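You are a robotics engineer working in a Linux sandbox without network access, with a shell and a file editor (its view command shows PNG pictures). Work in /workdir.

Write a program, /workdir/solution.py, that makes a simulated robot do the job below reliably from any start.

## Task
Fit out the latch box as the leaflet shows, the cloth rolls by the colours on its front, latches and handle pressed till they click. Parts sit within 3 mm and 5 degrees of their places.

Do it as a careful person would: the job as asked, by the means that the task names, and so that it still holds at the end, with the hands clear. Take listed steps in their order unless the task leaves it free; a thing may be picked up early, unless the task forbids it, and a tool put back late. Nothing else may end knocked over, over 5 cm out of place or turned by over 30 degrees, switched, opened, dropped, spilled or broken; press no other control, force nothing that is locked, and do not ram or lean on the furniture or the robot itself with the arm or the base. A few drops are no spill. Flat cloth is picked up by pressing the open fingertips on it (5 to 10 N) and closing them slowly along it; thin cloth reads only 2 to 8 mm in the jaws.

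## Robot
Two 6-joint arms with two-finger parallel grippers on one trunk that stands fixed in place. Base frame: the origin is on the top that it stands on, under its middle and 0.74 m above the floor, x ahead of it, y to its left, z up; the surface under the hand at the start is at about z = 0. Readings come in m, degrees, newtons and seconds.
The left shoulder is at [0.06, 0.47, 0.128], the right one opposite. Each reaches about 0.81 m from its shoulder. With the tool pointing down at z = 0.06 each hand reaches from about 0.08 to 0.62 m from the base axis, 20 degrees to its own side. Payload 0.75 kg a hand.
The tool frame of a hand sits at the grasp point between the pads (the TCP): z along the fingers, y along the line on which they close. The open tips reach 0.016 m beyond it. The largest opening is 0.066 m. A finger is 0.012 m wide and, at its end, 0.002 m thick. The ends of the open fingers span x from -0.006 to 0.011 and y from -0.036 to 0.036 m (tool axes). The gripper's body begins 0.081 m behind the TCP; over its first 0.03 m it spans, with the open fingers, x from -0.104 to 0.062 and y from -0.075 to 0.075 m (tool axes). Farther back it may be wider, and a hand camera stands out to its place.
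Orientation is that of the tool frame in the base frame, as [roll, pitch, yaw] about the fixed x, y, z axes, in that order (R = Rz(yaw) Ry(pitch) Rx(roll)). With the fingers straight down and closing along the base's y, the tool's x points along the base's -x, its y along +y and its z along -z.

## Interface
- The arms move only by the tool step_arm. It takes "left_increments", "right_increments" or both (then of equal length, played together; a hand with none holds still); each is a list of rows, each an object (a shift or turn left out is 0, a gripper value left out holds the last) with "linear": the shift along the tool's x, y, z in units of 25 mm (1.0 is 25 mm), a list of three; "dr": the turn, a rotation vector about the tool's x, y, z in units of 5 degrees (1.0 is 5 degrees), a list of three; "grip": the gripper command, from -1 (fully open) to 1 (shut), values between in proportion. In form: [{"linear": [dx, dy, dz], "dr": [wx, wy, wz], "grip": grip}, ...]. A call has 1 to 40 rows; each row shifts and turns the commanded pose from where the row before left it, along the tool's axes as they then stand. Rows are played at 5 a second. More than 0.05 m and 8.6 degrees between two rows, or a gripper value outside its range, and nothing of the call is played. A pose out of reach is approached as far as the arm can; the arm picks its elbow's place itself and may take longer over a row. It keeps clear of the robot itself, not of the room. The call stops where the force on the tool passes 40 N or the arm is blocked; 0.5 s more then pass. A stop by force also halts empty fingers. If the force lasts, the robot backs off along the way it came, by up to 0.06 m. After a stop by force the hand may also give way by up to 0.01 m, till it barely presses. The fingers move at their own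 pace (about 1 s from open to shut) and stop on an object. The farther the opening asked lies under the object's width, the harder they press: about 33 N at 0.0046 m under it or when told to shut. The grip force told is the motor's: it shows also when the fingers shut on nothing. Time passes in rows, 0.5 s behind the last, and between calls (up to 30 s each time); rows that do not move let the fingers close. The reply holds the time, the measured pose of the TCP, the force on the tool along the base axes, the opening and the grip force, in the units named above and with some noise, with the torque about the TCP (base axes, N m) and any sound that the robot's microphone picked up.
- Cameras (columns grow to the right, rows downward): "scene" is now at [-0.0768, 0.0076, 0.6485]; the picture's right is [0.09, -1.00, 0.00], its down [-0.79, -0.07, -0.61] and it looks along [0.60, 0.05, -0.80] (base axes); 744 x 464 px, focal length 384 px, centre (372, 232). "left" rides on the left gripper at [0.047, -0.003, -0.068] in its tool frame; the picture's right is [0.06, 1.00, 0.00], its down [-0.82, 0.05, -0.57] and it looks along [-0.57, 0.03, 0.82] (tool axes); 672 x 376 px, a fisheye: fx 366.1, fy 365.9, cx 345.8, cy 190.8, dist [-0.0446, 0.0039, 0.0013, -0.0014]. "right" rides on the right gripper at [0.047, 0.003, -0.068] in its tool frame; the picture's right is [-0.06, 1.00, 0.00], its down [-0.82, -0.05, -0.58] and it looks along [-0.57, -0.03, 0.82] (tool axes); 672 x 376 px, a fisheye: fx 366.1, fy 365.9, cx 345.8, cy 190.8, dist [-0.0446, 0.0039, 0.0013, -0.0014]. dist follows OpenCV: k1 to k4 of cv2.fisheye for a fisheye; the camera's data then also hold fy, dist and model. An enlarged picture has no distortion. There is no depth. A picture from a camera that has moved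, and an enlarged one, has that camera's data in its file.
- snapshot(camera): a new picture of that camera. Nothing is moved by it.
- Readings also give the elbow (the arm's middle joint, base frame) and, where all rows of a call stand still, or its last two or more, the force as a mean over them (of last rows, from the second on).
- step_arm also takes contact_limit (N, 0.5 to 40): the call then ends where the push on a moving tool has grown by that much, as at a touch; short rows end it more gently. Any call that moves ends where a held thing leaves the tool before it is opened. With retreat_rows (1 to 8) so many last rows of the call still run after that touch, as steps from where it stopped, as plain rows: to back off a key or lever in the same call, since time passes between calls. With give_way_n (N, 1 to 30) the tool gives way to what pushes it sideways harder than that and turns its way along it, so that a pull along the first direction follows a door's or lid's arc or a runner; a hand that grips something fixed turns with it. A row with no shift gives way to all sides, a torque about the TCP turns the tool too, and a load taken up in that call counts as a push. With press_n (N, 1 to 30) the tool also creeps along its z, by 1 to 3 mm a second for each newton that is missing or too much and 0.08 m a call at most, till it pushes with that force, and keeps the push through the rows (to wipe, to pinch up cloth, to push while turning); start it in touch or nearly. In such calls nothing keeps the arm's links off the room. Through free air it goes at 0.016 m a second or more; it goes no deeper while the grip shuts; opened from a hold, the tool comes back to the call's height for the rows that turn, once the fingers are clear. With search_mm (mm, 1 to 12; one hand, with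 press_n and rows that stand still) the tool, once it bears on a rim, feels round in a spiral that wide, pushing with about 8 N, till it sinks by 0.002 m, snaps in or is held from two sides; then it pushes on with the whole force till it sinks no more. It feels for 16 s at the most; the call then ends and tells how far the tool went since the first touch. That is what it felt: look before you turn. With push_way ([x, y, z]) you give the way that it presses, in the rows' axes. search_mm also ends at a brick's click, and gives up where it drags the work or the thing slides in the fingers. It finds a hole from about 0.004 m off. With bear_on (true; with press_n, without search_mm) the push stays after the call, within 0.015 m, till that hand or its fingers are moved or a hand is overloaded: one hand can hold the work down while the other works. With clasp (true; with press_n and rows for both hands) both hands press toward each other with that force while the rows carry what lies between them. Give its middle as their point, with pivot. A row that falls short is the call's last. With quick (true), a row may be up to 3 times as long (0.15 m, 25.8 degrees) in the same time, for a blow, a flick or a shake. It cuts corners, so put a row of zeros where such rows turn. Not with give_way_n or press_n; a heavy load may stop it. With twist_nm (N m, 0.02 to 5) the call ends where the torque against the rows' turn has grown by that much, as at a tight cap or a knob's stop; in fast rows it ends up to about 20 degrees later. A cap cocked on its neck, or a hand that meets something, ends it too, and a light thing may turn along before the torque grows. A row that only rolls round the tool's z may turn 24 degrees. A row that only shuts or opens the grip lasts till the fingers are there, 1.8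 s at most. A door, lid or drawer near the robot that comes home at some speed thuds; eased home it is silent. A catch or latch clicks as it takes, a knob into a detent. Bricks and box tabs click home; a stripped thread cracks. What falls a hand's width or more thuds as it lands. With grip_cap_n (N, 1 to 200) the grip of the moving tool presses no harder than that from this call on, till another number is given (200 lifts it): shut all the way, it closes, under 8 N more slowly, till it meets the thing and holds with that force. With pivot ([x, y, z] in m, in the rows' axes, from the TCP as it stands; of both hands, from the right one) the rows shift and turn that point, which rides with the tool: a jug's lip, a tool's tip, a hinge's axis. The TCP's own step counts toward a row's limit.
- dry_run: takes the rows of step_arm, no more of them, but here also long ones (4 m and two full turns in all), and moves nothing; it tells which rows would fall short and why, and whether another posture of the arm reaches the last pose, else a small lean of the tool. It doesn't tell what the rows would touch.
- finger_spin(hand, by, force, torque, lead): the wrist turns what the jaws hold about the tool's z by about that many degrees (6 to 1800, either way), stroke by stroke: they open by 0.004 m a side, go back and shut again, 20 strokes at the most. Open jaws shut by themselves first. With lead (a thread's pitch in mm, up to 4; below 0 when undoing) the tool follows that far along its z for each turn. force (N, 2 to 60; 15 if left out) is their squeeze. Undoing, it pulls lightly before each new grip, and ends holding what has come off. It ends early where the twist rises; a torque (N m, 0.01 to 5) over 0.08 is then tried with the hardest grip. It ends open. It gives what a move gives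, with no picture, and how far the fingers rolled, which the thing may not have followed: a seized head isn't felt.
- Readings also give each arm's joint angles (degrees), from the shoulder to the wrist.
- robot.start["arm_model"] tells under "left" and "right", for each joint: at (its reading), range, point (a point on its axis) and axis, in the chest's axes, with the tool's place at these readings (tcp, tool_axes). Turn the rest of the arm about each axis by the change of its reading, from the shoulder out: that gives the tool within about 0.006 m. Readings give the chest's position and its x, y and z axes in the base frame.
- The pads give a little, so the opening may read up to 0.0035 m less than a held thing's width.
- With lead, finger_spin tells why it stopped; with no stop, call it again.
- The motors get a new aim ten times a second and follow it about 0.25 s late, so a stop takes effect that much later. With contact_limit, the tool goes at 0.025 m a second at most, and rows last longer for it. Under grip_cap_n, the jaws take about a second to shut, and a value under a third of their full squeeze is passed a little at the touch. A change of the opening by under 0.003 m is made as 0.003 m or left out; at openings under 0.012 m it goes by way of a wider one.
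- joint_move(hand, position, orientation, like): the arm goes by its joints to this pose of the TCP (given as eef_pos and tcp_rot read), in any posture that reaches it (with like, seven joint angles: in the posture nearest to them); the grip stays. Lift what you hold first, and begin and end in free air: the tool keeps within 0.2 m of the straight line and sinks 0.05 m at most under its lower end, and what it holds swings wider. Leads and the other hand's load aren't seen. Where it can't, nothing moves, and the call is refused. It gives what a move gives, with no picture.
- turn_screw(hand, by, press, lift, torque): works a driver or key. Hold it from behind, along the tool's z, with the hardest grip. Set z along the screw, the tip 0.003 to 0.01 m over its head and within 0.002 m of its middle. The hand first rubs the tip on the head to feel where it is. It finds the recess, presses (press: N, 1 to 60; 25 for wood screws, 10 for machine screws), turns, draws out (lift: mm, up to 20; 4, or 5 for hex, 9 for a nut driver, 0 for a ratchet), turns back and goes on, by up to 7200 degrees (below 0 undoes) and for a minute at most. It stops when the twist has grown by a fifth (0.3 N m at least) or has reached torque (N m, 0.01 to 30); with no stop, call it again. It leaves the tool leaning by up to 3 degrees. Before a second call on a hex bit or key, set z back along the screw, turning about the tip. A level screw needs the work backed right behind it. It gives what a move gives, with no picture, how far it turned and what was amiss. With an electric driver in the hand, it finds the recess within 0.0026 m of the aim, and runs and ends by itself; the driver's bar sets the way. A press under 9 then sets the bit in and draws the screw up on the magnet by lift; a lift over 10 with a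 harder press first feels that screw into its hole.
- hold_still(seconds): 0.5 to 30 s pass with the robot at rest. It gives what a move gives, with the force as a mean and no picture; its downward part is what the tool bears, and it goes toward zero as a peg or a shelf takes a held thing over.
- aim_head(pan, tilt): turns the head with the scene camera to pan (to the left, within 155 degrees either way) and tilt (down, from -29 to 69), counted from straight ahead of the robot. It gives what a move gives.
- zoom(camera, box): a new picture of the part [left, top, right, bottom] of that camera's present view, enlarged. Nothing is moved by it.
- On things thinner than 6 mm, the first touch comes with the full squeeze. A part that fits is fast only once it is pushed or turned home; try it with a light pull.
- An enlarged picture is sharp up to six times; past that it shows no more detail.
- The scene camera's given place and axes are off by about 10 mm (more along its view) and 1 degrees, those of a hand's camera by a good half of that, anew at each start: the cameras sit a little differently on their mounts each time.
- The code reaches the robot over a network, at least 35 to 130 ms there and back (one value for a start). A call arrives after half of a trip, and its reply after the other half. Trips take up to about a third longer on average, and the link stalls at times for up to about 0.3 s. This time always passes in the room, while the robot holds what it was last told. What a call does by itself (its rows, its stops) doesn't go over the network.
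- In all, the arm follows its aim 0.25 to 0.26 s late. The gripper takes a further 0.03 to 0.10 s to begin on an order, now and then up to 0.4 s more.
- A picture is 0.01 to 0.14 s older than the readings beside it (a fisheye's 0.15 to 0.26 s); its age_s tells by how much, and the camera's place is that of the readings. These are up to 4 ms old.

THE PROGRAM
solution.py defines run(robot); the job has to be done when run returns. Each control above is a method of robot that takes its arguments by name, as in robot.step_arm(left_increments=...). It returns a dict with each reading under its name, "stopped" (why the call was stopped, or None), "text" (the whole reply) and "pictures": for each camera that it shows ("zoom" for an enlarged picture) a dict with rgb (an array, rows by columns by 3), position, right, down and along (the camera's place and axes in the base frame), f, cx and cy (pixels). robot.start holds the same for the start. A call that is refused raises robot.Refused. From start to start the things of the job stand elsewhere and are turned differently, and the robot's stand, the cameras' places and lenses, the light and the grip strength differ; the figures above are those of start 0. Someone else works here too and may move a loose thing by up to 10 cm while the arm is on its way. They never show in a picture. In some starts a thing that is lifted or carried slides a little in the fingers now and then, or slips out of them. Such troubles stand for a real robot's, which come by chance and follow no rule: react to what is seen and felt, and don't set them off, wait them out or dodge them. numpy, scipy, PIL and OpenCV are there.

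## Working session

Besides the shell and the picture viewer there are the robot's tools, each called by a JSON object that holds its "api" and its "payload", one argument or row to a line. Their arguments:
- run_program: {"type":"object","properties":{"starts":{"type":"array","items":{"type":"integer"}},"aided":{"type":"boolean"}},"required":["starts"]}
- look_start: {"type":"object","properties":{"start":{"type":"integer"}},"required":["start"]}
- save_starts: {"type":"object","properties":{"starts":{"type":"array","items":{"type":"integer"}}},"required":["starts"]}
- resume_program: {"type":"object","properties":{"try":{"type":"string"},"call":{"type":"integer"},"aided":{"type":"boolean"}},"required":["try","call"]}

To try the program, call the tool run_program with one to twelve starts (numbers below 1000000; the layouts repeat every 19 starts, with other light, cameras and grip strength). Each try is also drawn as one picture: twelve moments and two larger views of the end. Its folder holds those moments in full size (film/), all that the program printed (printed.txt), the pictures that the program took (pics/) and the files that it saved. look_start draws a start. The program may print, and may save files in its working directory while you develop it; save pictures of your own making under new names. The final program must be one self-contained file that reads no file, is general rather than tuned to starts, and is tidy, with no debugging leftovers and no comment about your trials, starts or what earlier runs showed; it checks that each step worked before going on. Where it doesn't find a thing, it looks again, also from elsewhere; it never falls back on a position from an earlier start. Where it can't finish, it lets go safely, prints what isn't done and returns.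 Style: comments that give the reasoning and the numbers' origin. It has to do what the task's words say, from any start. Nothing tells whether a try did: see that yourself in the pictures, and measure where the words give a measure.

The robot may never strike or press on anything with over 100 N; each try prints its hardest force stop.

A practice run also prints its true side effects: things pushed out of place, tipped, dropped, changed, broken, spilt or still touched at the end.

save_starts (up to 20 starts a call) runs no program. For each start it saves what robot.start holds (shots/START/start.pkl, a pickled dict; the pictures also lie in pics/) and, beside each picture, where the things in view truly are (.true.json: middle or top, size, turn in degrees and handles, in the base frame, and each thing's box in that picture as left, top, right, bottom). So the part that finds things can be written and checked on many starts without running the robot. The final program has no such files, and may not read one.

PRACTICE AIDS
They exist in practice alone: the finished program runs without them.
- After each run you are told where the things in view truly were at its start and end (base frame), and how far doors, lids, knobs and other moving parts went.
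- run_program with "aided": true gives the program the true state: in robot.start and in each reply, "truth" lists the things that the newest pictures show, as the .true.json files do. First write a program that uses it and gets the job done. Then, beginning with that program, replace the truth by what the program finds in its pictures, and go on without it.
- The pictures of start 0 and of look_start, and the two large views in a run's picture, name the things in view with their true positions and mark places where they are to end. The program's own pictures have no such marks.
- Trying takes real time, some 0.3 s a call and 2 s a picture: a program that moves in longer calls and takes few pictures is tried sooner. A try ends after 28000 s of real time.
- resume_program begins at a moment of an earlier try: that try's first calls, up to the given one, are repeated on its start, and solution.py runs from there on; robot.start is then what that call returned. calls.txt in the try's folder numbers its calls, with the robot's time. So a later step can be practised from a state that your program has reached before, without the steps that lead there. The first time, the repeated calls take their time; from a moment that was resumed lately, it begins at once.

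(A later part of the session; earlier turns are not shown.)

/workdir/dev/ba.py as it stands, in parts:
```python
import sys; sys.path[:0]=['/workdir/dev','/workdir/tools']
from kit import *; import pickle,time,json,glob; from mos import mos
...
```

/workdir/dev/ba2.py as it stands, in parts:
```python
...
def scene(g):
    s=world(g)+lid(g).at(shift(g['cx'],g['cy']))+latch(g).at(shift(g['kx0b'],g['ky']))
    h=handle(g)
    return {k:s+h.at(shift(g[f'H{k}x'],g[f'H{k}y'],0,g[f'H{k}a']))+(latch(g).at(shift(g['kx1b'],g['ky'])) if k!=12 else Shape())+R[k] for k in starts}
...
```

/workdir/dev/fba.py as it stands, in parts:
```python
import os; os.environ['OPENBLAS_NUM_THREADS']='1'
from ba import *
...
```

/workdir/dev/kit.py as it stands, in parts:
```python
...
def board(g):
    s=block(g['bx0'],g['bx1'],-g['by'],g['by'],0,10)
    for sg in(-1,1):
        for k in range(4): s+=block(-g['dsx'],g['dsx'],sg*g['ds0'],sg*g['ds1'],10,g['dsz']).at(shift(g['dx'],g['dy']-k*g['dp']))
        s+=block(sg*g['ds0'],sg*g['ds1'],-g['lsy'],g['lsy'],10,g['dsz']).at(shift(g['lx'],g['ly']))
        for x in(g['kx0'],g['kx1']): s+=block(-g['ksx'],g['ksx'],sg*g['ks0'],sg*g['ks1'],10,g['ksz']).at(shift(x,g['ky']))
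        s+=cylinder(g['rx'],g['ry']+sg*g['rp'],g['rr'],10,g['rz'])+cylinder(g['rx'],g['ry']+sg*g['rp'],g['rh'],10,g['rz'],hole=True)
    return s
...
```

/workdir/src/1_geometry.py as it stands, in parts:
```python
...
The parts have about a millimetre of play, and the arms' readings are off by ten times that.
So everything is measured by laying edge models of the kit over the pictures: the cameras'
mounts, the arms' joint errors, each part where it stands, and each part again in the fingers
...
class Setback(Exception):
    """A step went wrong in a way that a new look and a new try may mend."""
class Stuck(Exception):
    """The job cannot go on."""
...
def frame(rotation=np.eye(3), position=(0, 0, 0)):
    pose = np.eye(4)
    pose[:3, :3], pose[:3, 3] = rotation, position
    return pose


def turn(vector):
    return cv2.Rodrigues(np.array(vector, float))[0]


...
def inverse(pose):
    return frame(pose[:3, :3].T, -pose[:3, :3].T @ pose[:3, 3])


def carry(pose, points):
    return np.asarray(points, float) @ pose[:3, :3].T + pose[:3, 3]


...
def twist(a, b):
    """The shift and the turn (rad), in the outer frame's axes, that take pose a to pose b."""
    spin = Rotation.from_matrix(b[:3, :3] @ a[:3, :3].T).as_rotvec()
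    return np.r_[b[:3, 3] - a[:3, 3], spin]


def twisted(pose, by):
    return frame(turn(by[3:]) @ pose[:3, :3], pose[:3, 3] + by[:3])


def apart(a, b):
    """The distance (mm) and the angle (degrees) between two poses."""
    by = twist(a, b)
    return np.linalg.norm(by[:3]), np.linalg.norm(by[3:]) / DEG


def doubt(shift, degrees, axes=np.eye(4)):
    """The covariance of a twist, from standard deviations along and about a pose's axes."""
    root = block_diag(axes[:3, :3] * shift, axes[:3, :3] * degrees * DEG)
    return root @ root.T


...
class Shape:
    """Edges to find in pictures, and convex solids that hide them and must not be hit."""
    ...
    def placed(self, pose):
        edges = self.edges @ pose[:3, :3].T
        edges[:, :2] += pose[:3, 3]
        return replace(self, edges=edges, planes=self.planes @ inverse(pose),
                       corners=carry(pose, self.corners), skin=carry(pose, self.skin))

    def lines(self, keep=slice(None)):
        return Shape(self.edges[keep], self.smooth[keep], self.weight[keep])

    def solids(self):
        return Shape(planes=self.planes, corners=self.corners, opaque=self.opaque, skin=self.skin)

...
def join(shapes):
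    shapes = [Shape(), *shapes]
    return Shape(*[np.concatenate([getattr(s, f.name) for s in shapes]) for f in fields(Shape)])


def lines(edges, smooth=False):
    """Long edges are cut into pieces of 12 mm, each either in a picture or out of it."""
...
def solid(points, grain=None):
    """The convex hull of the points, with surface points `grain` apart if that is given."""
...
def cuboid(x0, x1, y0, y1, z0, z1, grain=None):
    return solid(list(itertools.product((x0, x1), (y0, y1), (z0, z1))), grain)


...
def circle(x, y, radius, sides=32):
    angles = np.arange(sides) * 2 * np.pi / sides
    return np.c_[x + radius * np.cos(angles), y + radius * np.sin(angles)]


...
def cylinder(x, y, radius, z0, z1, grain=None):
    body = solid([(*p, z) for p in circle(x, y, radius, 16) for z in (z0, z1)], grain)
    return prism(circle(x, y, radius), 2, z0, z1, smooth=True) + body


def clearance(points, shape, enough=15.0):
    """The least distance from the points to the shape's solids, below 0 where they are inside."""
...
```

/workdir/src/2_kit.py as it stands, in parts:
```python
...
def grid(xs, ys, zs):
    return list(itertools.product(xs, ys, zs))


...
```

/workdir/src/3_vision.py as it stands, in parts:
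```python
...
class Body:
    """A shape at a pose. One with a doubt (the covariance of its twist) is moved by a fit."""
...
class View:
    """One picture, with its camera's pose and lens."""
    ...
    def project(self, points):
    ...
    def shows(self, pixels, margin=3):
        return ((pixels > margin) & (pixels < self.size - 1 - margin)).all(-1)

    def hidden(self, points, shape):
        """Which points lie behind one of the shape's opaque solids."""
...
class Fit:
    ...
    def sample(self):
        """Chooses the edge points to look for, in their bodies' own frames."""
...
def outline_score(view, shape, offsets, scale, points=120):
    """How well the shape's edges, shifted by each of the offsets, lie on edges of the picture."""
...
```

```bash
cd /workdir/src; cat > 4_arm.py <<'EOF'
# ------------------------------------------------------------------------------------- the arms
# The gripper's outline was measured in side views, in tool axes. The fingers are wedges whose
# inner faces meet at the tips, so they grip near the tips.

PAD = at(2.2, 0, 8)     # the middle of the gripping faces
DOWN = at(pitch=180)    # fingers down, the hand's camera towards -x
OPEN = 66.0
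PALM = join([cuboid(-30, 26, -75, 75, -111, -81, 10), cuboid(-45, 24, -26, 26, -160, -100, 12),
             cuboid(-126, -45, -24, 24, -141, -95, 12), cuboid(-36, 32, -26, 26, -230, -160, 15)])
CAMERA_CASE = cuboid(-10, 10, -10, 10, -24, -2, 6)  # in the camera's own axes
FINGER = (solid(grid((-3, 7.3), (0, 2), [16]) + grid((-17, 17.5), [4.2], [-25])
                + grid((-11, 15), [22], [-25]), 4)
          + solid(grid((-17, 17.5), [4.2], [-25]) + grid((-11, 15), [22], [-25])
                  + grid((-27, 30), (6, 29), [-48]) + grid((-20, 23), (6, 30), [-81]), 7))
# The three edges of a finger that its hand's camera sees against the background.
FINGER_EDGES = lines([(a, b, (0.5, 0, -0.8), (0.5, 0, -0.8)) for a, b in (
    ((7.3, 0.1, 16), (-2.9, -0.1, 15.4)), ((-2.9, -0.1, 15.4), (-24.9, 6.1, -45)),
    ((7.3, 0.1, 16), (12.5, 13.8, -12)))])


def both_fingers(shape, opening):
    left = at(y=opening / 2)
    return shape.placed(left) + shape.placed(np.diag([1.0, -1, 1, 1]) @ left)


def bar(a, b, half_width):
    """A square bar from point a to point b."""
    axes = np.linalg.svd((b - a)[None])[2]
    return solid([end + half_width * (i * axes[1] + j * axes[2])
                  for end, i, j in grid((a, b), (-1, 1), (-1, 1))])


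class Link:
    """Calls the robot and keeps its latest readings."""

    def __init__(self, robot):
        self.robot, self.readings = robot, robot.start

    def move(self, control, **arguments):
        self.readings = getattr(self.robot, control)(**arguments)
        return self.readings

    def snapshot(self, camera):
        return View(self.robot.snapshot(camera=camera)["pictures"][camera])

    def zoom(self, box):
        return View(self.robot.zoom(camera="scene", box=box)["pictures"]["zoom"])


class Friction:
    """Learns how far each joint's command must lead the joint: a sag, and a band either way."""

    def __init__(self):
        # Per joint: sag, sag per lever of gravity, band, band per lever. The first guesses are
        # the leads read off free moves.
        self.values = np.zeros((6, 4))
        self.values[:, 2] = np.array([0.28, 0.9, 0.65, 0.45, 0.45, 0.45]) * DEG
        self.covariance = np.tile(np.diag(np.array([0.3, 0.3, 0.15, 0.15]) * DEG) ** 2, (6, 1, 1))

    @staticmethod
    def terms(levers, push):
        return np.c_[np.ones(6), levers, push, push * np.abs(levers)]

    def lead(self, levers, push):
        return (self.values * self.terms(levers, push)).sum(1)

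    def band(self, levers):
        return np.maximum(self.lead(levers, np.ones(6)) - self.lead(levers, np.zeros(6)), 0.05 * DEG)

    def learn(self, levers, push, shortfall, travel):
        """A Kalman step for each joint that ended its move sliding. The sag drifts with travel."""
        self.covariance += np.diag(np.array([0.1, 0, 0.04, 0]) * DEG) ** 2 * min(0.05 + travel, 1)
        for k, terms in enumerate(self.terms(levers, push)):
            if abs(push[k]) == 1:
                gain = self.covariance[k] @ terms
                gain /= terms @ gain + (0.08 * DEG) ** 2
                self.values[k] += gain * np.clip(shortfall[k], -DEG, DEG)
                self.covariance[k] -= np.outer(gain, terms @ self.covariance[k])


class Arm:
    """One arm, moved by the true pose of its tool.

    Its angles are: the waist's heading, the upper arm's angle from upright, the elbow's bend, and
    the wrist's roll, pitch and roll. What the readings are off by is kept in a Kalman filter:
    the base's shift (3), each joint's offset (6) and its give under gravity (6), and a twist of
    the tool for all that holds only nearby (6).
    """

    # Some degrees inside the joints' ranges; the elbow keeps a bend, as the arm is weak without.
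    LOW = np.array([-170, -70, 24, -150, 12, -168]) * DEG
    HIGH = np.array([170, 78, 158, 150, 121, 168]) * DEG
    NEARBY = doubt(0.6, 0.15)

    def __init__(self, link, name):
        self.link, self.name = link, name
        model = link.readings["arm_model"][name]
        chest = np.array(link.readings["chest position"])
        points = (np.array([*model["point"], model["tcp"]]) + chest) * 1000
        self.shoulder = points[1]
        self.lengths = np.linalg.norm(np.diff(points[[1, 3, 5, 7]], axis=0), axis=1)
        self.base = np.eye(4)
        self.errors = np.zeros(21)
        self.covariance = block_diag(np.diag([10.0, 10, 3]) ** 2, np.eye(6) * (2.2 * DEG) ** 2,
                                     np.eye(6) * (0.8 * DEG) ** 2, self.NEARBY)
        self.friction = Friction()
        self.mount = None       # the hand's camera in tool axes
        self.command = self.read_pose()

    def chain(self, angles):
        """The tool's pose in the base frame, the joints' axes and a point on each."""
        axes, points, rotation, point = [], [], np.eye(3), self.shoulder
        upper, fore, hand = self.lengths
        for angle, axis, length in zip(angles, (2, 1, 1, 2, 1, 2), (0, upper, fore, 0, hand, 0)):
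            axes.append(rotation[:, axis])
            points.append(point)
            rotation = rotation @ turn(np.eye(3)[axis] * angle)
            point = point + rotation[:, 2] * length
        return frame(rotation, point), np.array(axes), np.array(points)

    def unchain(self, pose):
        """The angles, elbow up, for a pose in the base frame; out of reach, the elbow is straight."""
        upper, fore, hand = self.lengths
        x, y, z = pose[:3, 3] - pose[:3, 2] * hand - self.shoulder
        heading = np.arctan2(y, x)
        bend = np.arccos(np.clip((x * x + y * y + z * z - upper ** 2 - fore ** 2) / (2 * upper * fore), -1, 1))
        lean = np.arctan2(np.hypot(x, y), z) - np.arctan2(fore * np.sin(bend), upper + fore * np.cos(bend))
        wrist = (turn([0, 0, heading]) @ turn([0, lean + bend, 0])).T @ pose[:3, :3]
        return np.array([heading, lean, bend, np.arctan2(wrist[1, 2], wrist[0, 2]),
                         np.arccos(np.clip(wrist[2, 2], -1, 1)), np.arctan2(wrist[2, 1], -wrist[2, 0])])

    def levers(self, angles):
        """Gravity's lever on each joint for a mass in the gripper's body, in forearm lengths."""
        pose, axes, points = self.chain(angles)
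        arm = carry(pose, (0, 0, -110)) - points
        return (axes[:, 0] * arm[:, 1] - axes[:, 1] * arm[:, 0]) / self.lengths[1]

    def offsets(self, angles):
        return self.errors[3:9] + self.errors[9:15] * self.levers(angles)

    def pose_of(self, angles):
        """Where the tool truly is at these readings."""
        pose = at(*self.errors[:3]) @ self.base @ self.chain(angles + self.offsets(angles))[0]
        return twisted(pose, self.errors[15:])

    def angles_for(self, pose):
        """The readings at which the tool truly has this pose."""
        true = self.unchain(inverse(at(*self.errors[:3]) @ self.base) @ twisted(pose, -self.errors[15:]))
        return true - self.offsets(true - self.offsets(true))

    def allows(self, angles):
        return (angles > self.LOW).all() and (angles < self.HIGH).all()

    def read_pose(self):
        roll, pitch, yaw = self.link.readings[self.name + "_tcp_rot"]
        return at(*np.array(self.link.readings[self.name + "_eef_pos"]) * 1000, yaw, pitch, roll)

    @property
    def angles(self):
        return self.unchain(self.read_pose())

    @property
    def pose(self):
        return self.pose_of(self.angles)

    @property
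    def opening(self):
        return self.link.readings[self.name + "_opening"] * 1000

    def gripper(self, opening):
        case = Shape() if self.mount is None else CAMERA_CASE.placed(self.mount)
        return PALM + case + both_fingers(FINGER, opening)

    def foot(self):
        """The arm's base and shoulder."""
        x, y, _ = carry(self.base, self.shoulder) + self.errors[:3]
        return (cylinder(x, y, 110, 0, 25) + cylinder(x, y, 70, 25, 165)).solids()

    def limbs(self):
        angles = self.angles
        points = carry(self.base, self.chain(angles + self.offsets(angles))[2]) + self.errors[:3]
        return self.foot() + bar(points[1], points[2], 38) + bar(points[2], points[4], 38)

    def sensitivity(self):
        """How the tool's twist depends on the filter's state."""
        angles = self.angles
        pose, axes, points = self.chain(angles)
        rotation = self.base[:3, :3]
        joints = np.r_[rotation @ np.cross(axes, pose[:3, 3] - points).T, rotation @ axes.T]
        return np.c_[np.eye(6, 3), joints, joints * self.levers(angles), np.eye(6)]

    def hand(self):
        """The gripper as a body for a fit."""
        effect = self.sensitivity()
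        return Body(self.gripper(self.opening), self.pose, effect @ self.covariance @ effect.T)

    def learn(self, hand):
        """Takes over what a fit has found out about the gripper's pose."""
        effect = self.sensitivity()
        before = effect @ self.covariance @ effect.T
        gain = self.covariance @ effect.T @ np.linalg.inv(before)
        self.covariance -= gain @ (before - hand.doubt) @ gain.T
        for _ in range(2):
            self.errors += gain @ twist(self.pose, hand.pose)

    def forget(self, distance):
        """What held only nearby fades over some 100 mm of travel."""
        keep = np.r_[np.ones(15), np.full(6, np.exp(-(distance + 3) / 100))]
        self.errors *= keep
        self.covariance *= np.outer(keep, keep)
        self.covariance[15:, 15:] += self.NEARBY * (1 - keep[-1] ** 2)

    def rows_to(self, commands):
        rows, last = [], self.command
        for command in commands:
            # A row may span 50 mm and 8.6 degrees.
            by = twist(last, command)
            count = int(max(np.linalg.norm(by[:3]) / 48, np.linalg.norm(by[3:]) / (8.3 * DEG))) + 1
            for _ in range(count):
                axes = last[:3, :3].T
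                last = twisted(last, by / count)
                rows.append(({"linear": (axes @ by[:3] / count / 25).tolist(),
                              "dr": (axes @ by[3:] / count / (5 * DEG)).tolist()}, last))
        return rows

    def play(self, rows, **options):
        """Plays (row, command after it) pairs. Gives the replies' text."""
        text = ""
        for first in range(0, len(rows), 40):
            batch = rows[first:first + 40]
            reply = self.link.move("step_arm", **{self.name + "_increments": [row for row, _ in batch]}, **options)
            self.command = batch[-1][1]
            text += reply["text"]
            if reply["stopped"] or "out of reach" in reply["text"]:
                self.command = self.read_pose()  # the robot does the same
                raise Setback(reply["stopped"] or "a pose was out of reach")
        return text

    def follow(self, poses, free=True):
        """Moves the tool through true poses, one a row, and lets it come to rest.

        A joint slides only once its command leads by the friction's band, and inside the band it
        creeps with a time constant of about 4 s. So a moving joint is pushed by the band, still
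        for three rows after its move while it catches up, and is then left without a push.
        """
        start, began = self.angles, self.pose
        path = np.array([start, *map(self.angles_for, poses)])
        commands, pushes = [], []
        for k in range(1, len(path) + 4):
            angles = path[min(k, len(path) - 1)]
            levers = self.levers(angles)
            pushes.append(np.clip(5 * (angles - path[max(k - 4, 0)]) / self.friction.band(levers), -1, 1))
            commands.append(self.chain(angles + self.friction.lead(levers, pushes[-1]))[0])
        text = self.play(self.rows_to(commands))
        if free:
            self.friction.learn(levers, pushes[-3], path[-1] - self.angles, np.abs(path[-1] - start).max())
        self.forget(np.dot(apart(began, poses[-1]), (1, 3)))
        return text

    def glide(self, goal, step=8.0, free=True):
        """A straight move at no more than `step` mm a row."""
        start = self.pose
        count = int(np.max(np.divide(apart(start, goal), (step, 3)))) + 1
        return self.follow([twisted(start, twist(start, goal) * k / count) for k in range(1, count + 1)], free)

    def settle(self, goal, within):
        """Nudges the tool until it is within so many mm of the goal, and 60 mm from it as well."""
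        for _ in range(4):
            distance, angle = apart(self.pose, goal)
            if distance + 60 * angle * DEG < within:
                return
            self.glide(goal)

    def sweep(self, start, goal, step=22.0):
        """Poses on a straight line that eases in and out, turned the way the wrist allows."""
        first, last = self.angles_for(start), self.angles_for(goal)
        count = int(1.3 * max(apart(start, goal)[0] / step, np.abs(last - first).max() / (7 * DEG))) + 1
        share = np.arange(1, count + 1) / count
        share -= 0.1 * np.sin(2 * np.pi * share)
        return [frame(self.pose_of(first + s * (last - first))[:3, :3], (1 - s) * start[:3, 3] + s * goal[:3, 3])
                for s in share[:-1]] + [goal]

    def set_opening(self, opening):
        """Opens or shuts the fingers; at 0 they press with their full force."""
        return self.play([({"grip": float(np.clip(1 - 2 * opening / OPEN, -1, 1))}, self.command)])

    def parked(self):
        """The tool's pose in the base frame beside the board, out of the scene camera's way."""
        side = np.sign(self.shoulder[1])
        return at(*(self.shoulder + [170, 70 * side, 150]), yaw=22 * side) @ DOWN

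    def go_to_park(self):
        """A move by the joints, which also leaves the commanded pose exactly known."""
        self.command = self.parked()
        angles = Rotation.from_matrix(self.command[:3, :3]).as_euler("xyz", degrees=True)
        self.link.move("joint_move", hand=self.name, position=(self.command[:3, 3] / 1000).tolist(),
                       orientation=angles.tolist())

    def find_mount(self):
        """Places the hand's camera by the fingers' edges, seen at two openings."""
        camera = None
        for opening in (OPEN, 30):
            self.set_opening(opening)
            view = self.link.snapshot(self.name)
            if camera is None:
                camera = Body(Shape(), inverse(self.read_pose()) @ view.pose, doubt(7, 0.5))
            view.pose, view.carrier = camera.pose, camera
            fingers = Body(both_fingers(FINGER_EDGES, self.opening), np.eye(4))
            Fit([view], [camera, fingers])
            if fingers.match < 0.7:
                raise Setback(f"the {self.name} camera does not show its fingers clearly")
        self.mount = camera.pose


EOF
cat > 5_eyes.py <<'EOF'
# ---------------------------------------------------------------------------- finding the things

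@dataclass(eq=False)
class Part(Body):
    kind: Kind = None
    paint: int = LIGHT
    fitted: bool = False

    def resting(self, shift, degrees):
        """The doubt of a part that lies on a level floor."""
        turns = 0 if self.kind.round and self.pose[2, 2] > 0.9 else degrees
        return doubt([shift, shift, 0.2], np.array([0.2, 0.2, turns]))

    def overlaps(self, other):
        return clearance(carry(self.pose, self.shape.skin), other.placed(), 1) < -1.2


class Scene:
    """What is where: the kit, the loose parts and the robot, kept true by the cameras."""

    # The logarithm of the board's colour under white light, measured against the white table.
    WOOD_TINT = np.log([0.83, 0.68, 0.43])
    # The board in thirds with a margin: each enlarged so, a millimetre is more than a pixel.
    TILES = [grid((-110, 270), (y - 175, y + 175), (0, 60)) for y in (-310, 0, 310)]

    def __init__(self, link, arms):
        self.link, self.arms = link, arms
        self.board, self.box = Body(BOARD, np.eye(4)), Body(BOX, np.eye(4))
        self.parts = []
        self.whole = None       # a full picture of the scene camera, at its true pose
        self.correction = None  # from that camera's given pose to its true one
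        self.paints = None

    def find_kit(self):
        """Finds the board in the scene camera, and then that camera's true pose from the kit."""
        kit = BOARD + BOX
        offsets = np.array(grid(np.arange(120, 400, 8.0), np.arange(-280, 281, 8.0), [0]))
        for pan in (0, 15, -15):
            self.link.move("aim_head", pan=pan, tilt=56)
            self.link.move("hold_still", seconds=0.5)
            view = self.whole = self.link.snapshot("scene")
            given, middle = view.pose, offsets.mean(0)
            yaws = np.arange(-20, 21, 2.0)
            scores = np.array([outline_score(view, kit.placed(at(*middle, yaw)), offsets - middle, 4, 250)
                               for yaw in yaws])
            yaw, offset = np.unravel_index(scores.argmax(), scores.shape)
            base = inverse(at(*offsets[offset], yaws[yaw]))
            view.pose = base @ given
            view.carrier = Body(Shape(), view.pose, doubt(15, 1.5))
            Fit([view], [view.carrier, self.board, self.box])
            if self.board.match > 0.4:
                break
        else:
            raise Stuck("the board with the box was not found")
        self.correction = view.pose @ inverse(given)
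        for arm in self.arms:
            arm.base = base

    def refine_kit(self, views):
        """Places the scene camera again, from enlarged pictures with the parts in the way known."""
        camera = Body(Shape(), self.whole.pose, doubt(2, 0.2))
        for view in views:
            view.carrier = camera
        self.box.doubt = doubt([0.7, 0.7, 0], np.array([0, 0, 0.3]))
        Fit(views, [camera, self.box, self.board, self.backdrop()])
        self.correction = camera.pose @ inverse(self.whole.pose) @ self.correction
        self.whole.pose = camera.pose

    def close_up(self, points):
        """An enlarged picture of the scene camera that holds these points, as far as it sees them."""
        pixels, size = self.whole.project(points), self.whole.size
        extent = size * np.clip((np.ptp(pixels, axis=0) / size).max(), 1 / 6, 1)
        low = np.clip((pixels.min(0) + pixels.max(0) - extent) / 2, 0, size - extent)
        view = self.link.zoom(np.r_[low, low + extent].astype(int).tolist())
        view.pose = self.correction @ view.pose
        return view

    def hand_view(self, arm):
        view = self.link.snapshot(arm.name)
        view.pose = arm.pose @ arm.mount
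        return view

    def backdrop(self, but=()):
        """The robot and the parts, save some of them, as one body that only hides."""
        shapes = [part.placed().solids() for part in self.parts if part.pose is not None and part not in but]
        for arm in self.arms:
            shapes.append(arm.limbs())
            if arm not in but:
                shapes.append(arm.gripper(arm.opening).placed(arm.pose))
        return Body(join(shapes), np.eye(4))

    def obstacles(self, arm, but=()):
        parts = [part.placed() for part in self.parts if part.pose is not None and part not in but]
        other = next(a for a in self.arms if a is not arm)
        return join([TABLE, LEAFLET, BOARD, self.box.placed(), arm.foot(), other.foot(), *parts]).solids()

    def wood(self, view):
        """The board's colour in this picture. Colours are compared relative to it."""
        points = np.array(grid(np.arange(-65, 250, 10.0), np.arange(-430, 431, 10.0), [BOARD_TOP]))
        colours = view.colours(points[(points - view.pose[:3, 3]) @ view.pose[:3, 2] > 20])
        warm = colours[:, 0] - colours[:, 2]
        return np.median(colours[warm >= np.percentile(warm, 40)], 0)

    def read_front(self, view):
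        """Reads the five colours on the box's front, in the order of COLUMNS."""
        patches = [np.median(view.colours(grid([-HALF_WIDTH], np.arange(y - 12, y + 13, 3), (48, 51, 54))), 0)
                   for y in COLUMNS]
        self.paints = np.array([*(patches - self.wood(view)), np.zeros(3), -self.WOOD_TINT])

    def paint_map(self, view):
        """Each pixel's nearest paint by hue and saturation; grey is light or dark."""
        colour = np.log(cv2.GaussianBlur(view.image, (0, 0), 1) + 5) - self.wood(view).astype(np.float32)
        brightness = colour.mean(2)
        tints = (self.paints - self.paints.mean(1, keepdims=True)).astype(np.float32)
        paint = ((tints ** 2).sum(1) - 2 * colour @ tints.T).argmin(2)
        # The latches and the handle are under half as bright as the board, and a little blue.
        grey = np.ptp(colour + self.WOOD_TINT, axis=2) < 0.4
        paint[grey & (brightness < -0.6)] = DARK
        return paint

    @staticmethod
    def painted(view, paint_map, paint, points):
        pixels = view.project(points)
        column, row = np.moveaxis(np.clip(np.rint(pixels), 0, view.size - 1).astype(int), -1, 0)
        return (paint_map[row, column] == paint) & view.shows(pixels)

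    def candidates(self, part, view, paint_map):
        """Likely poses of the part in a picture: first by its paint, then by its outline."""
        places = np.array(grid(np.arange(-200, 330, 4.0), np.arange(-540, 541, 4.0), [BOARD_TOP]))
        places[(np.abs(places[:, :2] - [90, 0]) > [170, 445]).any(1), 2] = 0
        spots, found = np.array(part.kind.spots, float), []
        for rest in part.kind.rests:
            upright = rest[2, 2] > 0.9
            for yaw in [0] if upright and part.kind.round else range(0, 180 if upright else 360, 6):
                pose = at(yaw=yaw) @ rest
                likely = places
                for spot in carry(pose, spots[:2]):
                    likely = likely[self.painted(view, paint_map, part.paint, likely + spot)]
                share = self.painted(view, paint_map, part.paint, likely[:, None] + carry(pose, spots)).mean(1)
                likely, share = likely[share > 0.7], share[share > 0.7]
                # Within a cell of 80 mm the part looks much the same.
                cells = np.unique(likely // 80, axis=0, return_inverse=True)[1].ravel()
                for cell in np.unique(cells):
                    group = likely[cells == cell]
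                    score = share[cells == cell] * outline_score(
                        view, part.shape.placed(at(*group[0]) @ pose), group - group[0], 3, 60)
                    found.append((score.max(), at(*group[score.argmax()]) @ pose))
        return found

    def measure(self, part, views, maps, shift, degrees):
        """Fits a resting part to the pictures near its pose. Gives how sure that is (0 to 1)."""
        part.doubt, part.carrier = part.resting(shift, degrees), None
        backdrop = self.backdrop(but=[part])
        backdrop.shape += (BOARD + self.box.placed()).solids()
        Fit(views, [part, backdrop])
        spots, shown, right = carry(part.pose, part.kind.spots), 0, 0
        for view, paint_map in zip(views, maps):
            visible = view.shows(view.project(spots)) & ~view.hidden(spots, backdrop.shape)
            shown += visible.sum()
            right += self.painted(view, paint_map, part.paint, spots[visible]).sum()
        return part.match * right / max(shown, 3) * min(part.seen / 25, 1)

    def hunt(self, part, views, maps):
        """Searches the pictures all over for a part; one that is not found is left without a pose."""
        found = [item for view, paint_map in zip(views, maps) for item in self.candidates(part, view, paint_map)]
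        others = [other for other in self.parts if other is not part and other.pose is not None]
        tried, best = [], (0.35, None)
        for _, pose in sorted(found, key=lambda item: -item[0]):
            part.pose = pose
            if len(tried) == 6:
                break
            if any(apart(pose, other)[0] < 10 and apart(pose, other)[1] < 10 for other in tried):
                continue
            if any(np.linalg.norm(carry(pose, part.kind.spots[0]) - carry(other.pose, other.kind.spots[0])) < 20
                   for other in others):
                continue
            tried.append(pose)
            sureness = self.measure(part, views, maps, 2.5, 3)
            if sureness > best[0] and not any(part.overlaps(other) for other in others):
                best = (sureness, part.pose)
        part.pose = best[1]

    def survey(self, views):
        """Checks every loose part where it is believed to be, and hunts those that are not there."""
        maps = [self.paint_map(view) for view in views]
        loose = [part for part in self.parts if not part.fitted]
        gone = [part for part in loose if part.pose is None or self.measure(part, views, maps, 1.5, 2) < 0.5]
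        for part in gone:
            part.pose = None
        for part in gone:
            self.hunt(part, views, maps)

    def take_stock(self):
        """The first look at the kit. The parts that have stands are looked for there first."""
        views = [self.close_up(tile) for tile in self.TILES]
        self.read_front(views[1])
        stock = [(LONG, LIGHT, LONG_STAND), *((SHORT, LIGHT, pose) for pose in SHORT_STANDS),
                 *((ROLL, paint, None) for paint in range(len(COLUMNS)) for _ in ROWS),
                 (LID, LIGHT, LID_STAND), (HANDLE, DARK, HANDLE_STAND),
                 *((LATCH, DARK, pose) for pose in LATCH_STANDS)]
        self.parts = [Part(kind.shape, pose, kind=kind, paint=paint) for kind, paint, pose in stock]
        self.refine_kit(views)
        self.survey(views)
        self.refine_kit(views)

    def look(self, arm, parts=(), close_up=None):
        """Fits the hand, the box and these parts (whose doubts are set) to new pictures.

        The hand's camera is always used, and the scene camera if points for a close-up are given.
        Gives whether the kit itself was recognised; only then the arm learns from the fit.
        """
        hand = arm.hand()
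        views = [self.hand_view(arm)]
        views[0].carrier = hand
        if close_up is not None:
            views.append(self.close_up(close_up))
        for part in parts:
            part.carrier = hand if part is arm.load else None
        # The box has a millimetre of play between the board's stops.
        self.box.doubt = doubt([0.25, 0.25, 0], np.array([0, 0, 0.1]))
        box_before = self.box.pose
        Fit(views, [hand, self.box, *parts, self.board, self.backdrop(but=[arm, *parts])])
        seen = self.board.seen + self.box.seen
        recognised = seen > 30 and (self.board.seen * self.board.match + self.box.seen * self.box.match) > 0.5 * seen
        if recognised:
            arm.learn(hand)
        else:
            self.box.pose = box_before
        # What counts for the next move is where the parts are as seen from the hand.
        for part in parts:
            part.pose = arm.pose @ inverse(hand.pose) @ part.pose
        return recognised


EOF
sed -i 's/        self.mount = None       # the hand.s camera in tool axes/&\n        self.load = None        # the part in the fingers/' 4_arm.py
cat > 6_job.py <<'EOF'
# -------------------------------------------------------------------------------------- the job

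class Job:
    def __init__(self, robot):
        self.link = Link(robot)
        self.arms = [Arm(self.link, name) for name in ("right", "left")]
        self.scene = Scene(self.link, self.arms)

    def prepare(self):
        for arm in self.arms:
            arm.go_to_park()
        for arm in self.arms:
            arm.find_mount()
        self.scene.find_kit()
        self.scene.take_stock()


def run(robot):
    job = Job(robot)
    job.prepare()
EOF
cat > /workdir/dev/wrap.py <<'EOF'
"""development wrapper: logs and overlays"""
import os,sys,time,pickle,traceback
os.environ['OPENBLAS_NUM_THREADS']='1'
import numpy as np, cv2, glob, types
cv2.setNumThreads(1)
np.set_printoptions(precision=2,suppress=True,linewidth=200)
def load():
    src=''.join(open(f).read() for f in sorted(glob.glob('/workdir/src/[0-9]_*.py')))
    m=types.ModuleType('sol'); sys.modules['sol']=m; m.__src__=src
    fn='/tmp/sol_%d.py'%os.getpid(); open(fn,'w').write(src)
    exec(compile(src,fn,'exec'),m.__dict__); return m
S=load(); LOG=None; N=[0]; STATE={'clock':0,'save':True,'truth':None}
def log(*a):
    global LOG
    if LOG is None: LOG=open('log.txt','w')
    print('%6.1f %5.1f'%(STATE['clock'],time.process_time()),*a,file=LOG,flush=True)
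def pp(P):
    if P is None: return 'None'
    e=S.Rotation.from_matrix(P[:3,:3]).as_euler('xyz',degrees=True)
    return '(%.1f %.1f %.1f | %.1f %.1f %.1f)'%(*P[:3,3],*e)
def tw(x): return '[%.2f %.2f %.2f | %.2f %.2f %.2f]'%(*x[:3],*np.degrees(x[3:]))
def overlay(fit,k=1.5):
    ims=[]
    for v in fit.views:
        im=cv2.resize(np.clip(v.image[...,::-1],0,255).astype(np.uint8),None,fx=k,fy=k,interpolation=cv2.INTER_CUBIC)
        for view,body,P,D,w in fit.marks:
            if view is not v: continue
            c=(0,0,255) if isinstance(body,S.Part) else (0,255,0) if body.doubt is None else (255,80,0)
            for u in (v.project(S.carry(body.pose,P))+.5)*k-.5: cv2.circle(im,(int(round(u[0]*4)),int(round(u[1]*4))),4,c,-1,cv2.LINE_AA,2)
        ims.append(im)
    w=max(i.shape[1] for i in ims)
    return np.vstack([np.pad(i,((0,0),(0,w-i.shape[1]),(0,0))) for i in ims])
def name(b): return b.kind.name if isinstance(b,S.Part) else 'board' if b.shape is S.BOARD else 'box' if b.shape is S.BOX else 'hand' if len(b.shape.planes) else 'cam' if not len(b.shape.edges) else 'fing'
def patch():
    f0=S.Fit.__init__
    def init(self,views,bodies):
        before=[b.pose for b in bodies]; t=time.process_time(); f0(self,views,bodies)
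        caller=sys._getframe(1).f_code.co_name
        if caller=='measure' and not STATE.get('all'): return
        N[0]+=1
        log(f'fit {N[0]:03d} {caller} {time.process_time()-t:.1f}s',' '.join(f'{name(b)}'+(f' {b.seen}/{b.match:.2f}' if b.seen else '')+(tw(S.twist(p,b.pose)) if b.doubt is not None else '') for b,p in zip(bodies,before) if b.seen or b.doubt is not None))
        if STATE['save']: cv2.imwrite(f'f{N[0]:03d}.jpg',overlay(self),[1,88])
    S.Fit.__init__=init
    m0=S.Link.move
    def move(self,control,**a):
        r=m0(self,control,**a); STATE['clock']=r['clock']; STATE['n']=STATE.get('n',0)+1
        known=('clock','left_','right_','chest','head pan','truth')
        extra=[l for l in r['text'].split('\n') if l.strip() and not l.startswith(known)]
        if extra or r['stopped']: log('   <<',control,r['stopped'],extra)
        return r
    S.Link.move=move
    v0=S.View.__init__
    def vinit(self,pic):
        v0(self,pic); self.pic=pic
    S.View.__init__=vinit
    a0=S.Arm.follow
    def follow(self,poses,*a,**k):
        r=a0(self,poses,*a,**k); rd=self.link.readings
        log(f'  {sys._getframe(2).f_code.co_name}/{sys._getframe(1).f_code.co_name} {self.name[0]} n={len(poses)} to',pp(poses[-1]),'off',tw(S.twist(poses[-1],self.pose)),'F',np.array(rd[self.name+'_force']).round(),'op %.1f'%self.opening)
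        return r
    S.Arm.follow=follow
    s0=S.Scene.survey
    def survey(self,views,*a,**k):
        s0(self,views,*a,**k); log('survey')
        for p in self.parts:
            if not p.fitted: log('    ',p.kind.name,p.paint,pp(p.pose),p.seen,'%.2f'%p.match)
        f=types.SimpleNamespace(views=views,bodies=[p for p in self.parts if p.pose is not None]); S.Fit.sample(f); N[0]+=1
        log('survey picture',N[0]); cv2.imwrite(f'f{N[0]:03d}.jpg',overlay(f,1),[1,88])
    S.Scene.survey=survey
EOF
cd /workdir; cat > solution.py <<'EOF'
import sys; sys.path.insert(0,'/workdir/dev')
from wrap import *
def run(robot):
    patch(); job=S.Job(robot)
    for arm in job.arms: arm.go_to_park()
    pics={}
    link=job.link; z0=link.zoom; s0=link.snapshot; views=[]
    def zoom(b): v=z0(b); views.append(('zoom',b,v.pic,{k:x for k,x in link.readings.items() if k!='pictures'})); return v
    def snap(c): v=s0(c); views.append((c,None,v.pic,{k:x for k,x in link.readings.items() if k!='pictures'})); return v
    link.zoom,link.snapshot=zoom,snap
    try:
        for arm in job.arms: arm.find_mount(); log(pp(arm.mount))
        job.scene.find_kit(); log(pp(job.arms[0].base)); job.scene.take_stock()
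    finally: pickle.dump((views,robot.start['arm_model']),open('views.pkl','wb'))
EOF
python -c "
import sys; sys.path.insert(0,'/workdir/dev')
import time; t=time.time()
from wrap import *
print(time.time()-t,len(S.BOX.edges),len(S.BOARD.edges),len(S.PALM.skin),len(S.FINGER.skin),[len(k.shape.skin) for k in (S.LONG,S.SHORT,S.ROLL,S.LID,S.LATCH,S.HANDLE)])"
```

```text
0.9276328086853027 978 1484 734 460 [932, 404, 428, 896, 272, 568]
```

{"api": "run_program", "payload": {
  "starts": [4,14,10,7]
}}

```text
start 4: the program ran to its end; ended at 14 s after 16 calls; force stops 0; side effects: none; picture: runs/008_start4/film.png
truly, at the start (base frame, m): long divider middle [0.456, -0.211, 0.041], turned -90.0 degrees; short divider middle [0.241, -0.111, 0.041], turned -90.0 degrees; short divider middle [0.241, -0.156, 0.041], turned -90.0 degrees; short divider middle [0.241, -0.201, 0.041], turned -90.0 degrees; short divider middle [0.241, -0.246, 0.041], turned -90.0 degrees; blue cloth roll middle [0.29, 0.319, 0.054], turned -90.0 degrees; blue cloth roll middle [0.213, 0.489, 0.054], turned -90.0 degrees; pink cloth roll middle [0.444, 0.489, 0.054], turned -90.0 degrees; pink cloth roll middle [0.367, 0.489, 0.054], turned -90.0 degrees; green cloth roll middle [0.213, 0.319, 0.054], turned -90.0 degrees; green cloth roll middle [0.419, 0.434, 0.054], turned -143.0 degrees; yellow cloth roll middle [0.338, 0.438, 0.054], turned 53.0 degrees; yellow cloth roll middle [0.29, 0.489, 0.054], turned -90.0 degrees; purple cloth roll middle [0.444, 0.319, 0.054], turned -90.0 degrees; purple cloth roll middle [0.367, 0.319, 0.054], turned -90.0 degrees; clear lid middle [0.416, 0.094, 0.035], turned -90.0 degrees
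truly, at the end (base frame, m): long divider middle [0.456, -0.211, 0.041], turned -90.0 degrees; short divider middle [0.241, -0.111, 0.041], turned -90.0 degrees; short divider middle [0.241, -0.156, 0.041], turned -90.0 degrees; short divider middle [0.241, -0.201, 0.041], turned -90.0 degrees; short divider middle [0.241, -0.246, 0.041], turned -90.0 degrees; blue cloth roll middle [0.29, 0.319, 0.054], turned -90.0 degrees; blue cloth roll middle [0.213, 0.489, 0.054], turned -90.0 degrees; pink cloth roll middle [0.444, 0.489, 0.054], turned -90.0 degrees; pink cloth roll middle [0.367, 0.489, 0.054], turned -90.0 degrees; green cloth roll middle [0.213, 0.319, 0.054], turned -90.0 degrees; green cloth roll middle [0.419, 0.434, 0.054], turned -143.0 degrees; yellow cloth roll middle [0.338, 0.438, 0.054], turned 53.0 degrees; yellow cloth roll middle [0.29, 0.489, 0.054], turned -90.0 degrees; purple cloth roll middle [0.444, 0.319, 0.054], turned -90.0 degrees; purple cloth roll middle [0.367, 0.319, 0.054], turned -90.0 degrees; clear lid middle [0.416, 0.094, 0.035], turned -90.0 degrees

start 14: the program ran to its end; ended at 15 s after 16 calls; force stops 0; side effects: none; picture: runs/008_start14/film.png
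truly, at the start (base frame, m): long divider middle [0.456, -0.311, 0.041], turned -90.0 degrees; short divider middle [0.241, -0.211, 0.041], turned -90.0 degrees; short divider middle [0.241, -0.256, 0.041], turned -90.0 degrees; short divider middle [0.241, -0.301, 0.041], turned -90.0 degrees; short divider middle [0.241, -0.346, 0.041], turned -90.0 degrees; blue cloth roll middle [0.29, 0.219, 0.054], turned -90.0 degrees; blue cloth roll middle [0.213, 0.389, 0.054], turned -90.0 degrees; pink cloth roll middle [0.444, 0.389, 0.054], turned -90.0 degrees; pink cloth roll middle [0.367, 0.389, 0.054], turned -90.0 degrees; green cloth roll middle [0.213, 0.219, 0.054], turned -90.0 degrees; green cloth roll middle [0.444, 0.304, 0.054], turned -90.0 degrees; yellow cloth roll middle [0.367, 0.304, 0.054], turned -90.0 degrees; yellow cloth roll middle [0.29, 0.389, 0.054], turned -90.0 degrees; purple cloth roll middle [0.444, 0.219, 0.054], turned -90.0 degrees; purple cloth roll middle [0.367, 0.219, 0.054], turned -90.0 degrees; clear lid middle [0.366, 0.027, 0.035], turned 89.0 degrees
truly, at the end (base frame, m): long divider middle [0.456, -0.311, 0.041], turned -90.0 degrees; short divider middle [0.241, -0.211, 0.041], turned -90.0 degrees; short divider middle [0.241, -0.256, 0.041], turned -90.0 degrees; short divider middle [0.241, -0.301, 0.041], turned -90.0 degrees; short divider middle [0.241, -0.346, 0.041], turned -90.0 degrees; blue cloth roll middle [0.29, 0.219, 0.054], turned -90.0 degrees; blue cloth roll middle [0.213, 0.389, 0.054], turned -90.0 degrees; pink cloth roll middle [0.444, 0.389, 0.054], turned -90.0 degrees; pink cloth roll middle [0.367, 0.389, 0.054], turned -90.0 degrees; green cloth roll middle [0.213, 0.219, 0.054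], turned -90.0 degrees; green cloth roll middle [0.444, 0.304, 0.054], turned -90.0 degrees; yellow cloth roll middle [0.367, 0.304, 0.054], turned -90.0 degrees; yellow cloth roll middle [0.29, 0.389, 0.054], turned -90.0 degrees; purple cloth roll middle [0.444, 0.219, 0.054], turned -90.0 degrees; purple cloth roll middle [0.367, 0.219, 0.054], turned -90.0 degrees; clear lid middle [0.366, 0.027, 0.035], turned 89.0 degrees

start 10: the program ran to its end; ended at 13 s after 16 calls; force stops 0; side effects: none; picture: runs/008_start10/film.png
truly, at the start (base frame, m): long divider middle [0.456, -0.361, 0.041], turned -90.0 degrees; short divider middle [0.241, -0.261, 0.041], turned -90.0 degrees; short divider middle [0.241, -0.306, 0.041], turned -90.0 degrees; short divider middle [0.241, -0.351, 0.041], turned -90.0 degrees; short divider middle [0.241, -0.396, 0.041], turned -90.0 degrees; blue cloth roll middle [0.29, 0.169, 0.054], turned -90.0 degrees; blue cloth roll middle [0.213, 0.339, 0.054], turned -90.0 degrees; pink cloth roll middle [0.444, 0.339, 0.054], turned -90.0 degrees; pink cloth roll middle [0.367, 0.339, 0.054], turned -90.0 degrees; green cloth roll middle [0.213, 0.169, 0.054], turned -90.0 degrees; green cloth roll middle [0.444, 0.254, 0.054], turned -90.0 degrees; yellow cloth roll middle [0.338, 0.288, 0.054], turned -117.0 degrees; yellow cloth roll middle [0.29, 0.339, 0.054], turned -90.0 degrees; purple cloth roll middle [0.444, 0.169, 0.054], turned -90.0 degrees; purple cloth roll middle [0.367, 0.169, 0.054], turned -90.0 degrees; clear lid middle [0.416, -0.056, 0.035], turned -90.0 degrees
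truly, at the end (base frame, m): long divider middle [0.456, -0.361, 0.041], turned -90.0 degrees; short divider middle [0.241, -0.261, 0.041], turned -90.0 degrees; short divider middle [0.241, -0.306, 0.041], turned -90.0 degrees; short divider middle [0.241, -0.351, 0.041], turned -90.0 degrees; short divider middle [0.241, -0.396, 0.041], turned -90.0 degrees; blue cloth roll middle [0.29, 0.169, 0.054], turned -90.0 degrees; blue cloth roll middle [0.213, 0.339, 0.054], turned -90.0 degrees; pink cloth roll middle [0.444, 0.339, 0.054], turned -90.0 degrees; pink cloth roll middle [0.367, 0.339, 0.054], turned -90.0 degrees; green cloth roll middle [0.213, 0.169, 0.054], turned -90.0 degrees; green cloth roll middle [0.444, 0.254, 0.054], turned -90.0 degrees; yellow cloth roll middle [0.338, 0.288, 0.054], turned -117.0 degrees; yellow cloth roll middle [0.29, 0.339, 0.054], turned -90.0 degrees; purple cloth roll middle [0.444, 0.169, 0.054], turned -90.0 degrees; purple cloth roll middle [0.367, 0.169, 0.054], turned -90.0 degrees; clear lid middle [0.416, -0.056, 0.035], turned -90.0 degrees

start 7: the program ran to its end; ended at 13 s after 16 calls; force stops 0; side effects: none; picture: runs/008_start7/film.png
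truly, at the start (base frame, m): long divider middle [0.456, -0.311, 0.041], turned -90.0 degrees; short divider middle [0.241, -0.211, 0.041], turned -90.0 degrees; short divider middle [0.241, -0.256, 0.041], turned -90.0 degrees; short divider middle [0.241, -0.301, 0.041], turned -90.0 degrees; short divider middle [0.241, -0.346, 0.041], turned -90.0 degrees; blue cloth roll middle [0.275, 0.221, 0.054], turned 79.0 degrees; blue cloth roll middle [0.191, 0.418, 0.054], turned -82.0 degrees; pink cloth roll middle [0.444, 0.389, 0.054], turned -90.0 degrees; pink cloth roll middle [0.367, 0.389, 0.054], turned -90.0 degrees; green cloth roll middle [0.213, 0.219, 0.054], turned -90.0 degrees; green cloth roll middle [0.444, 0.304, 0.054], turned -90.0 degrees; yellow cloth roll middle [0.367, 0.304, 0.054], turned -90.0 degrees; yellow cloth roll middle [0.29, 0.389, 0.054], turned -90.0 degrees; purple cloth roll middle [0.444, 0.219, 0.054], turned -90.0 degrees; purple cloth roll middle [0.367, 0.219, 0.054], turned -90.0 degrees; clear lid middle [0.416, -0.006, 0.035], turned -90.0 degrees
truly, at the end (base frame, m): long divider middle [0.456, -0.311, 0.041], turned -90.0 degrees; short divider middle [0.241, -0.211, 0.041], turned -90.0 degrees; short divider middle [0.241, -0.256, 0.041], turned -90.0 degrees; short divider middle [0.241, -0.301, 0.041], turned -90.0 degrees; short divider middle [0.241, -0.346, 0.041], turned -90.0 degrees; blue cloth roll middle [0.275, 0.221, 0.054], turned 79.0 degrees; blue cloth roll middle [0.191, 0.418, 0.054], turned -82.0 degrees; pink cloth roll middle [0.444, 0.389, 0.054], turned -90.0 degrees; pink cloth roll middle [0.367, 0.389, 0.054], turned -90.0 degrees; green cloth roll middle [0.213, 0.219, 0.054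], turned -90.0 degrees; green cloth roll middle [0.444, 0.304, 0.054], turned -90.0 degrees; yellow cloth roll middle [0.367, 0.304, 0.054], turned -90.0 degrees; yellow cloth roll middle [0.29, 0.389, 0.054], turned -90.0 degrees; purple cloth roll middle [0.444, 0.219, 0.054], turned -90.0 degrees; purple cloth roll middle [0.367, 0.219, 0.054], turned -90.0 degrees; clear lid middle [0.416, -0.006, 0.035], turned -90.0 degrees
```

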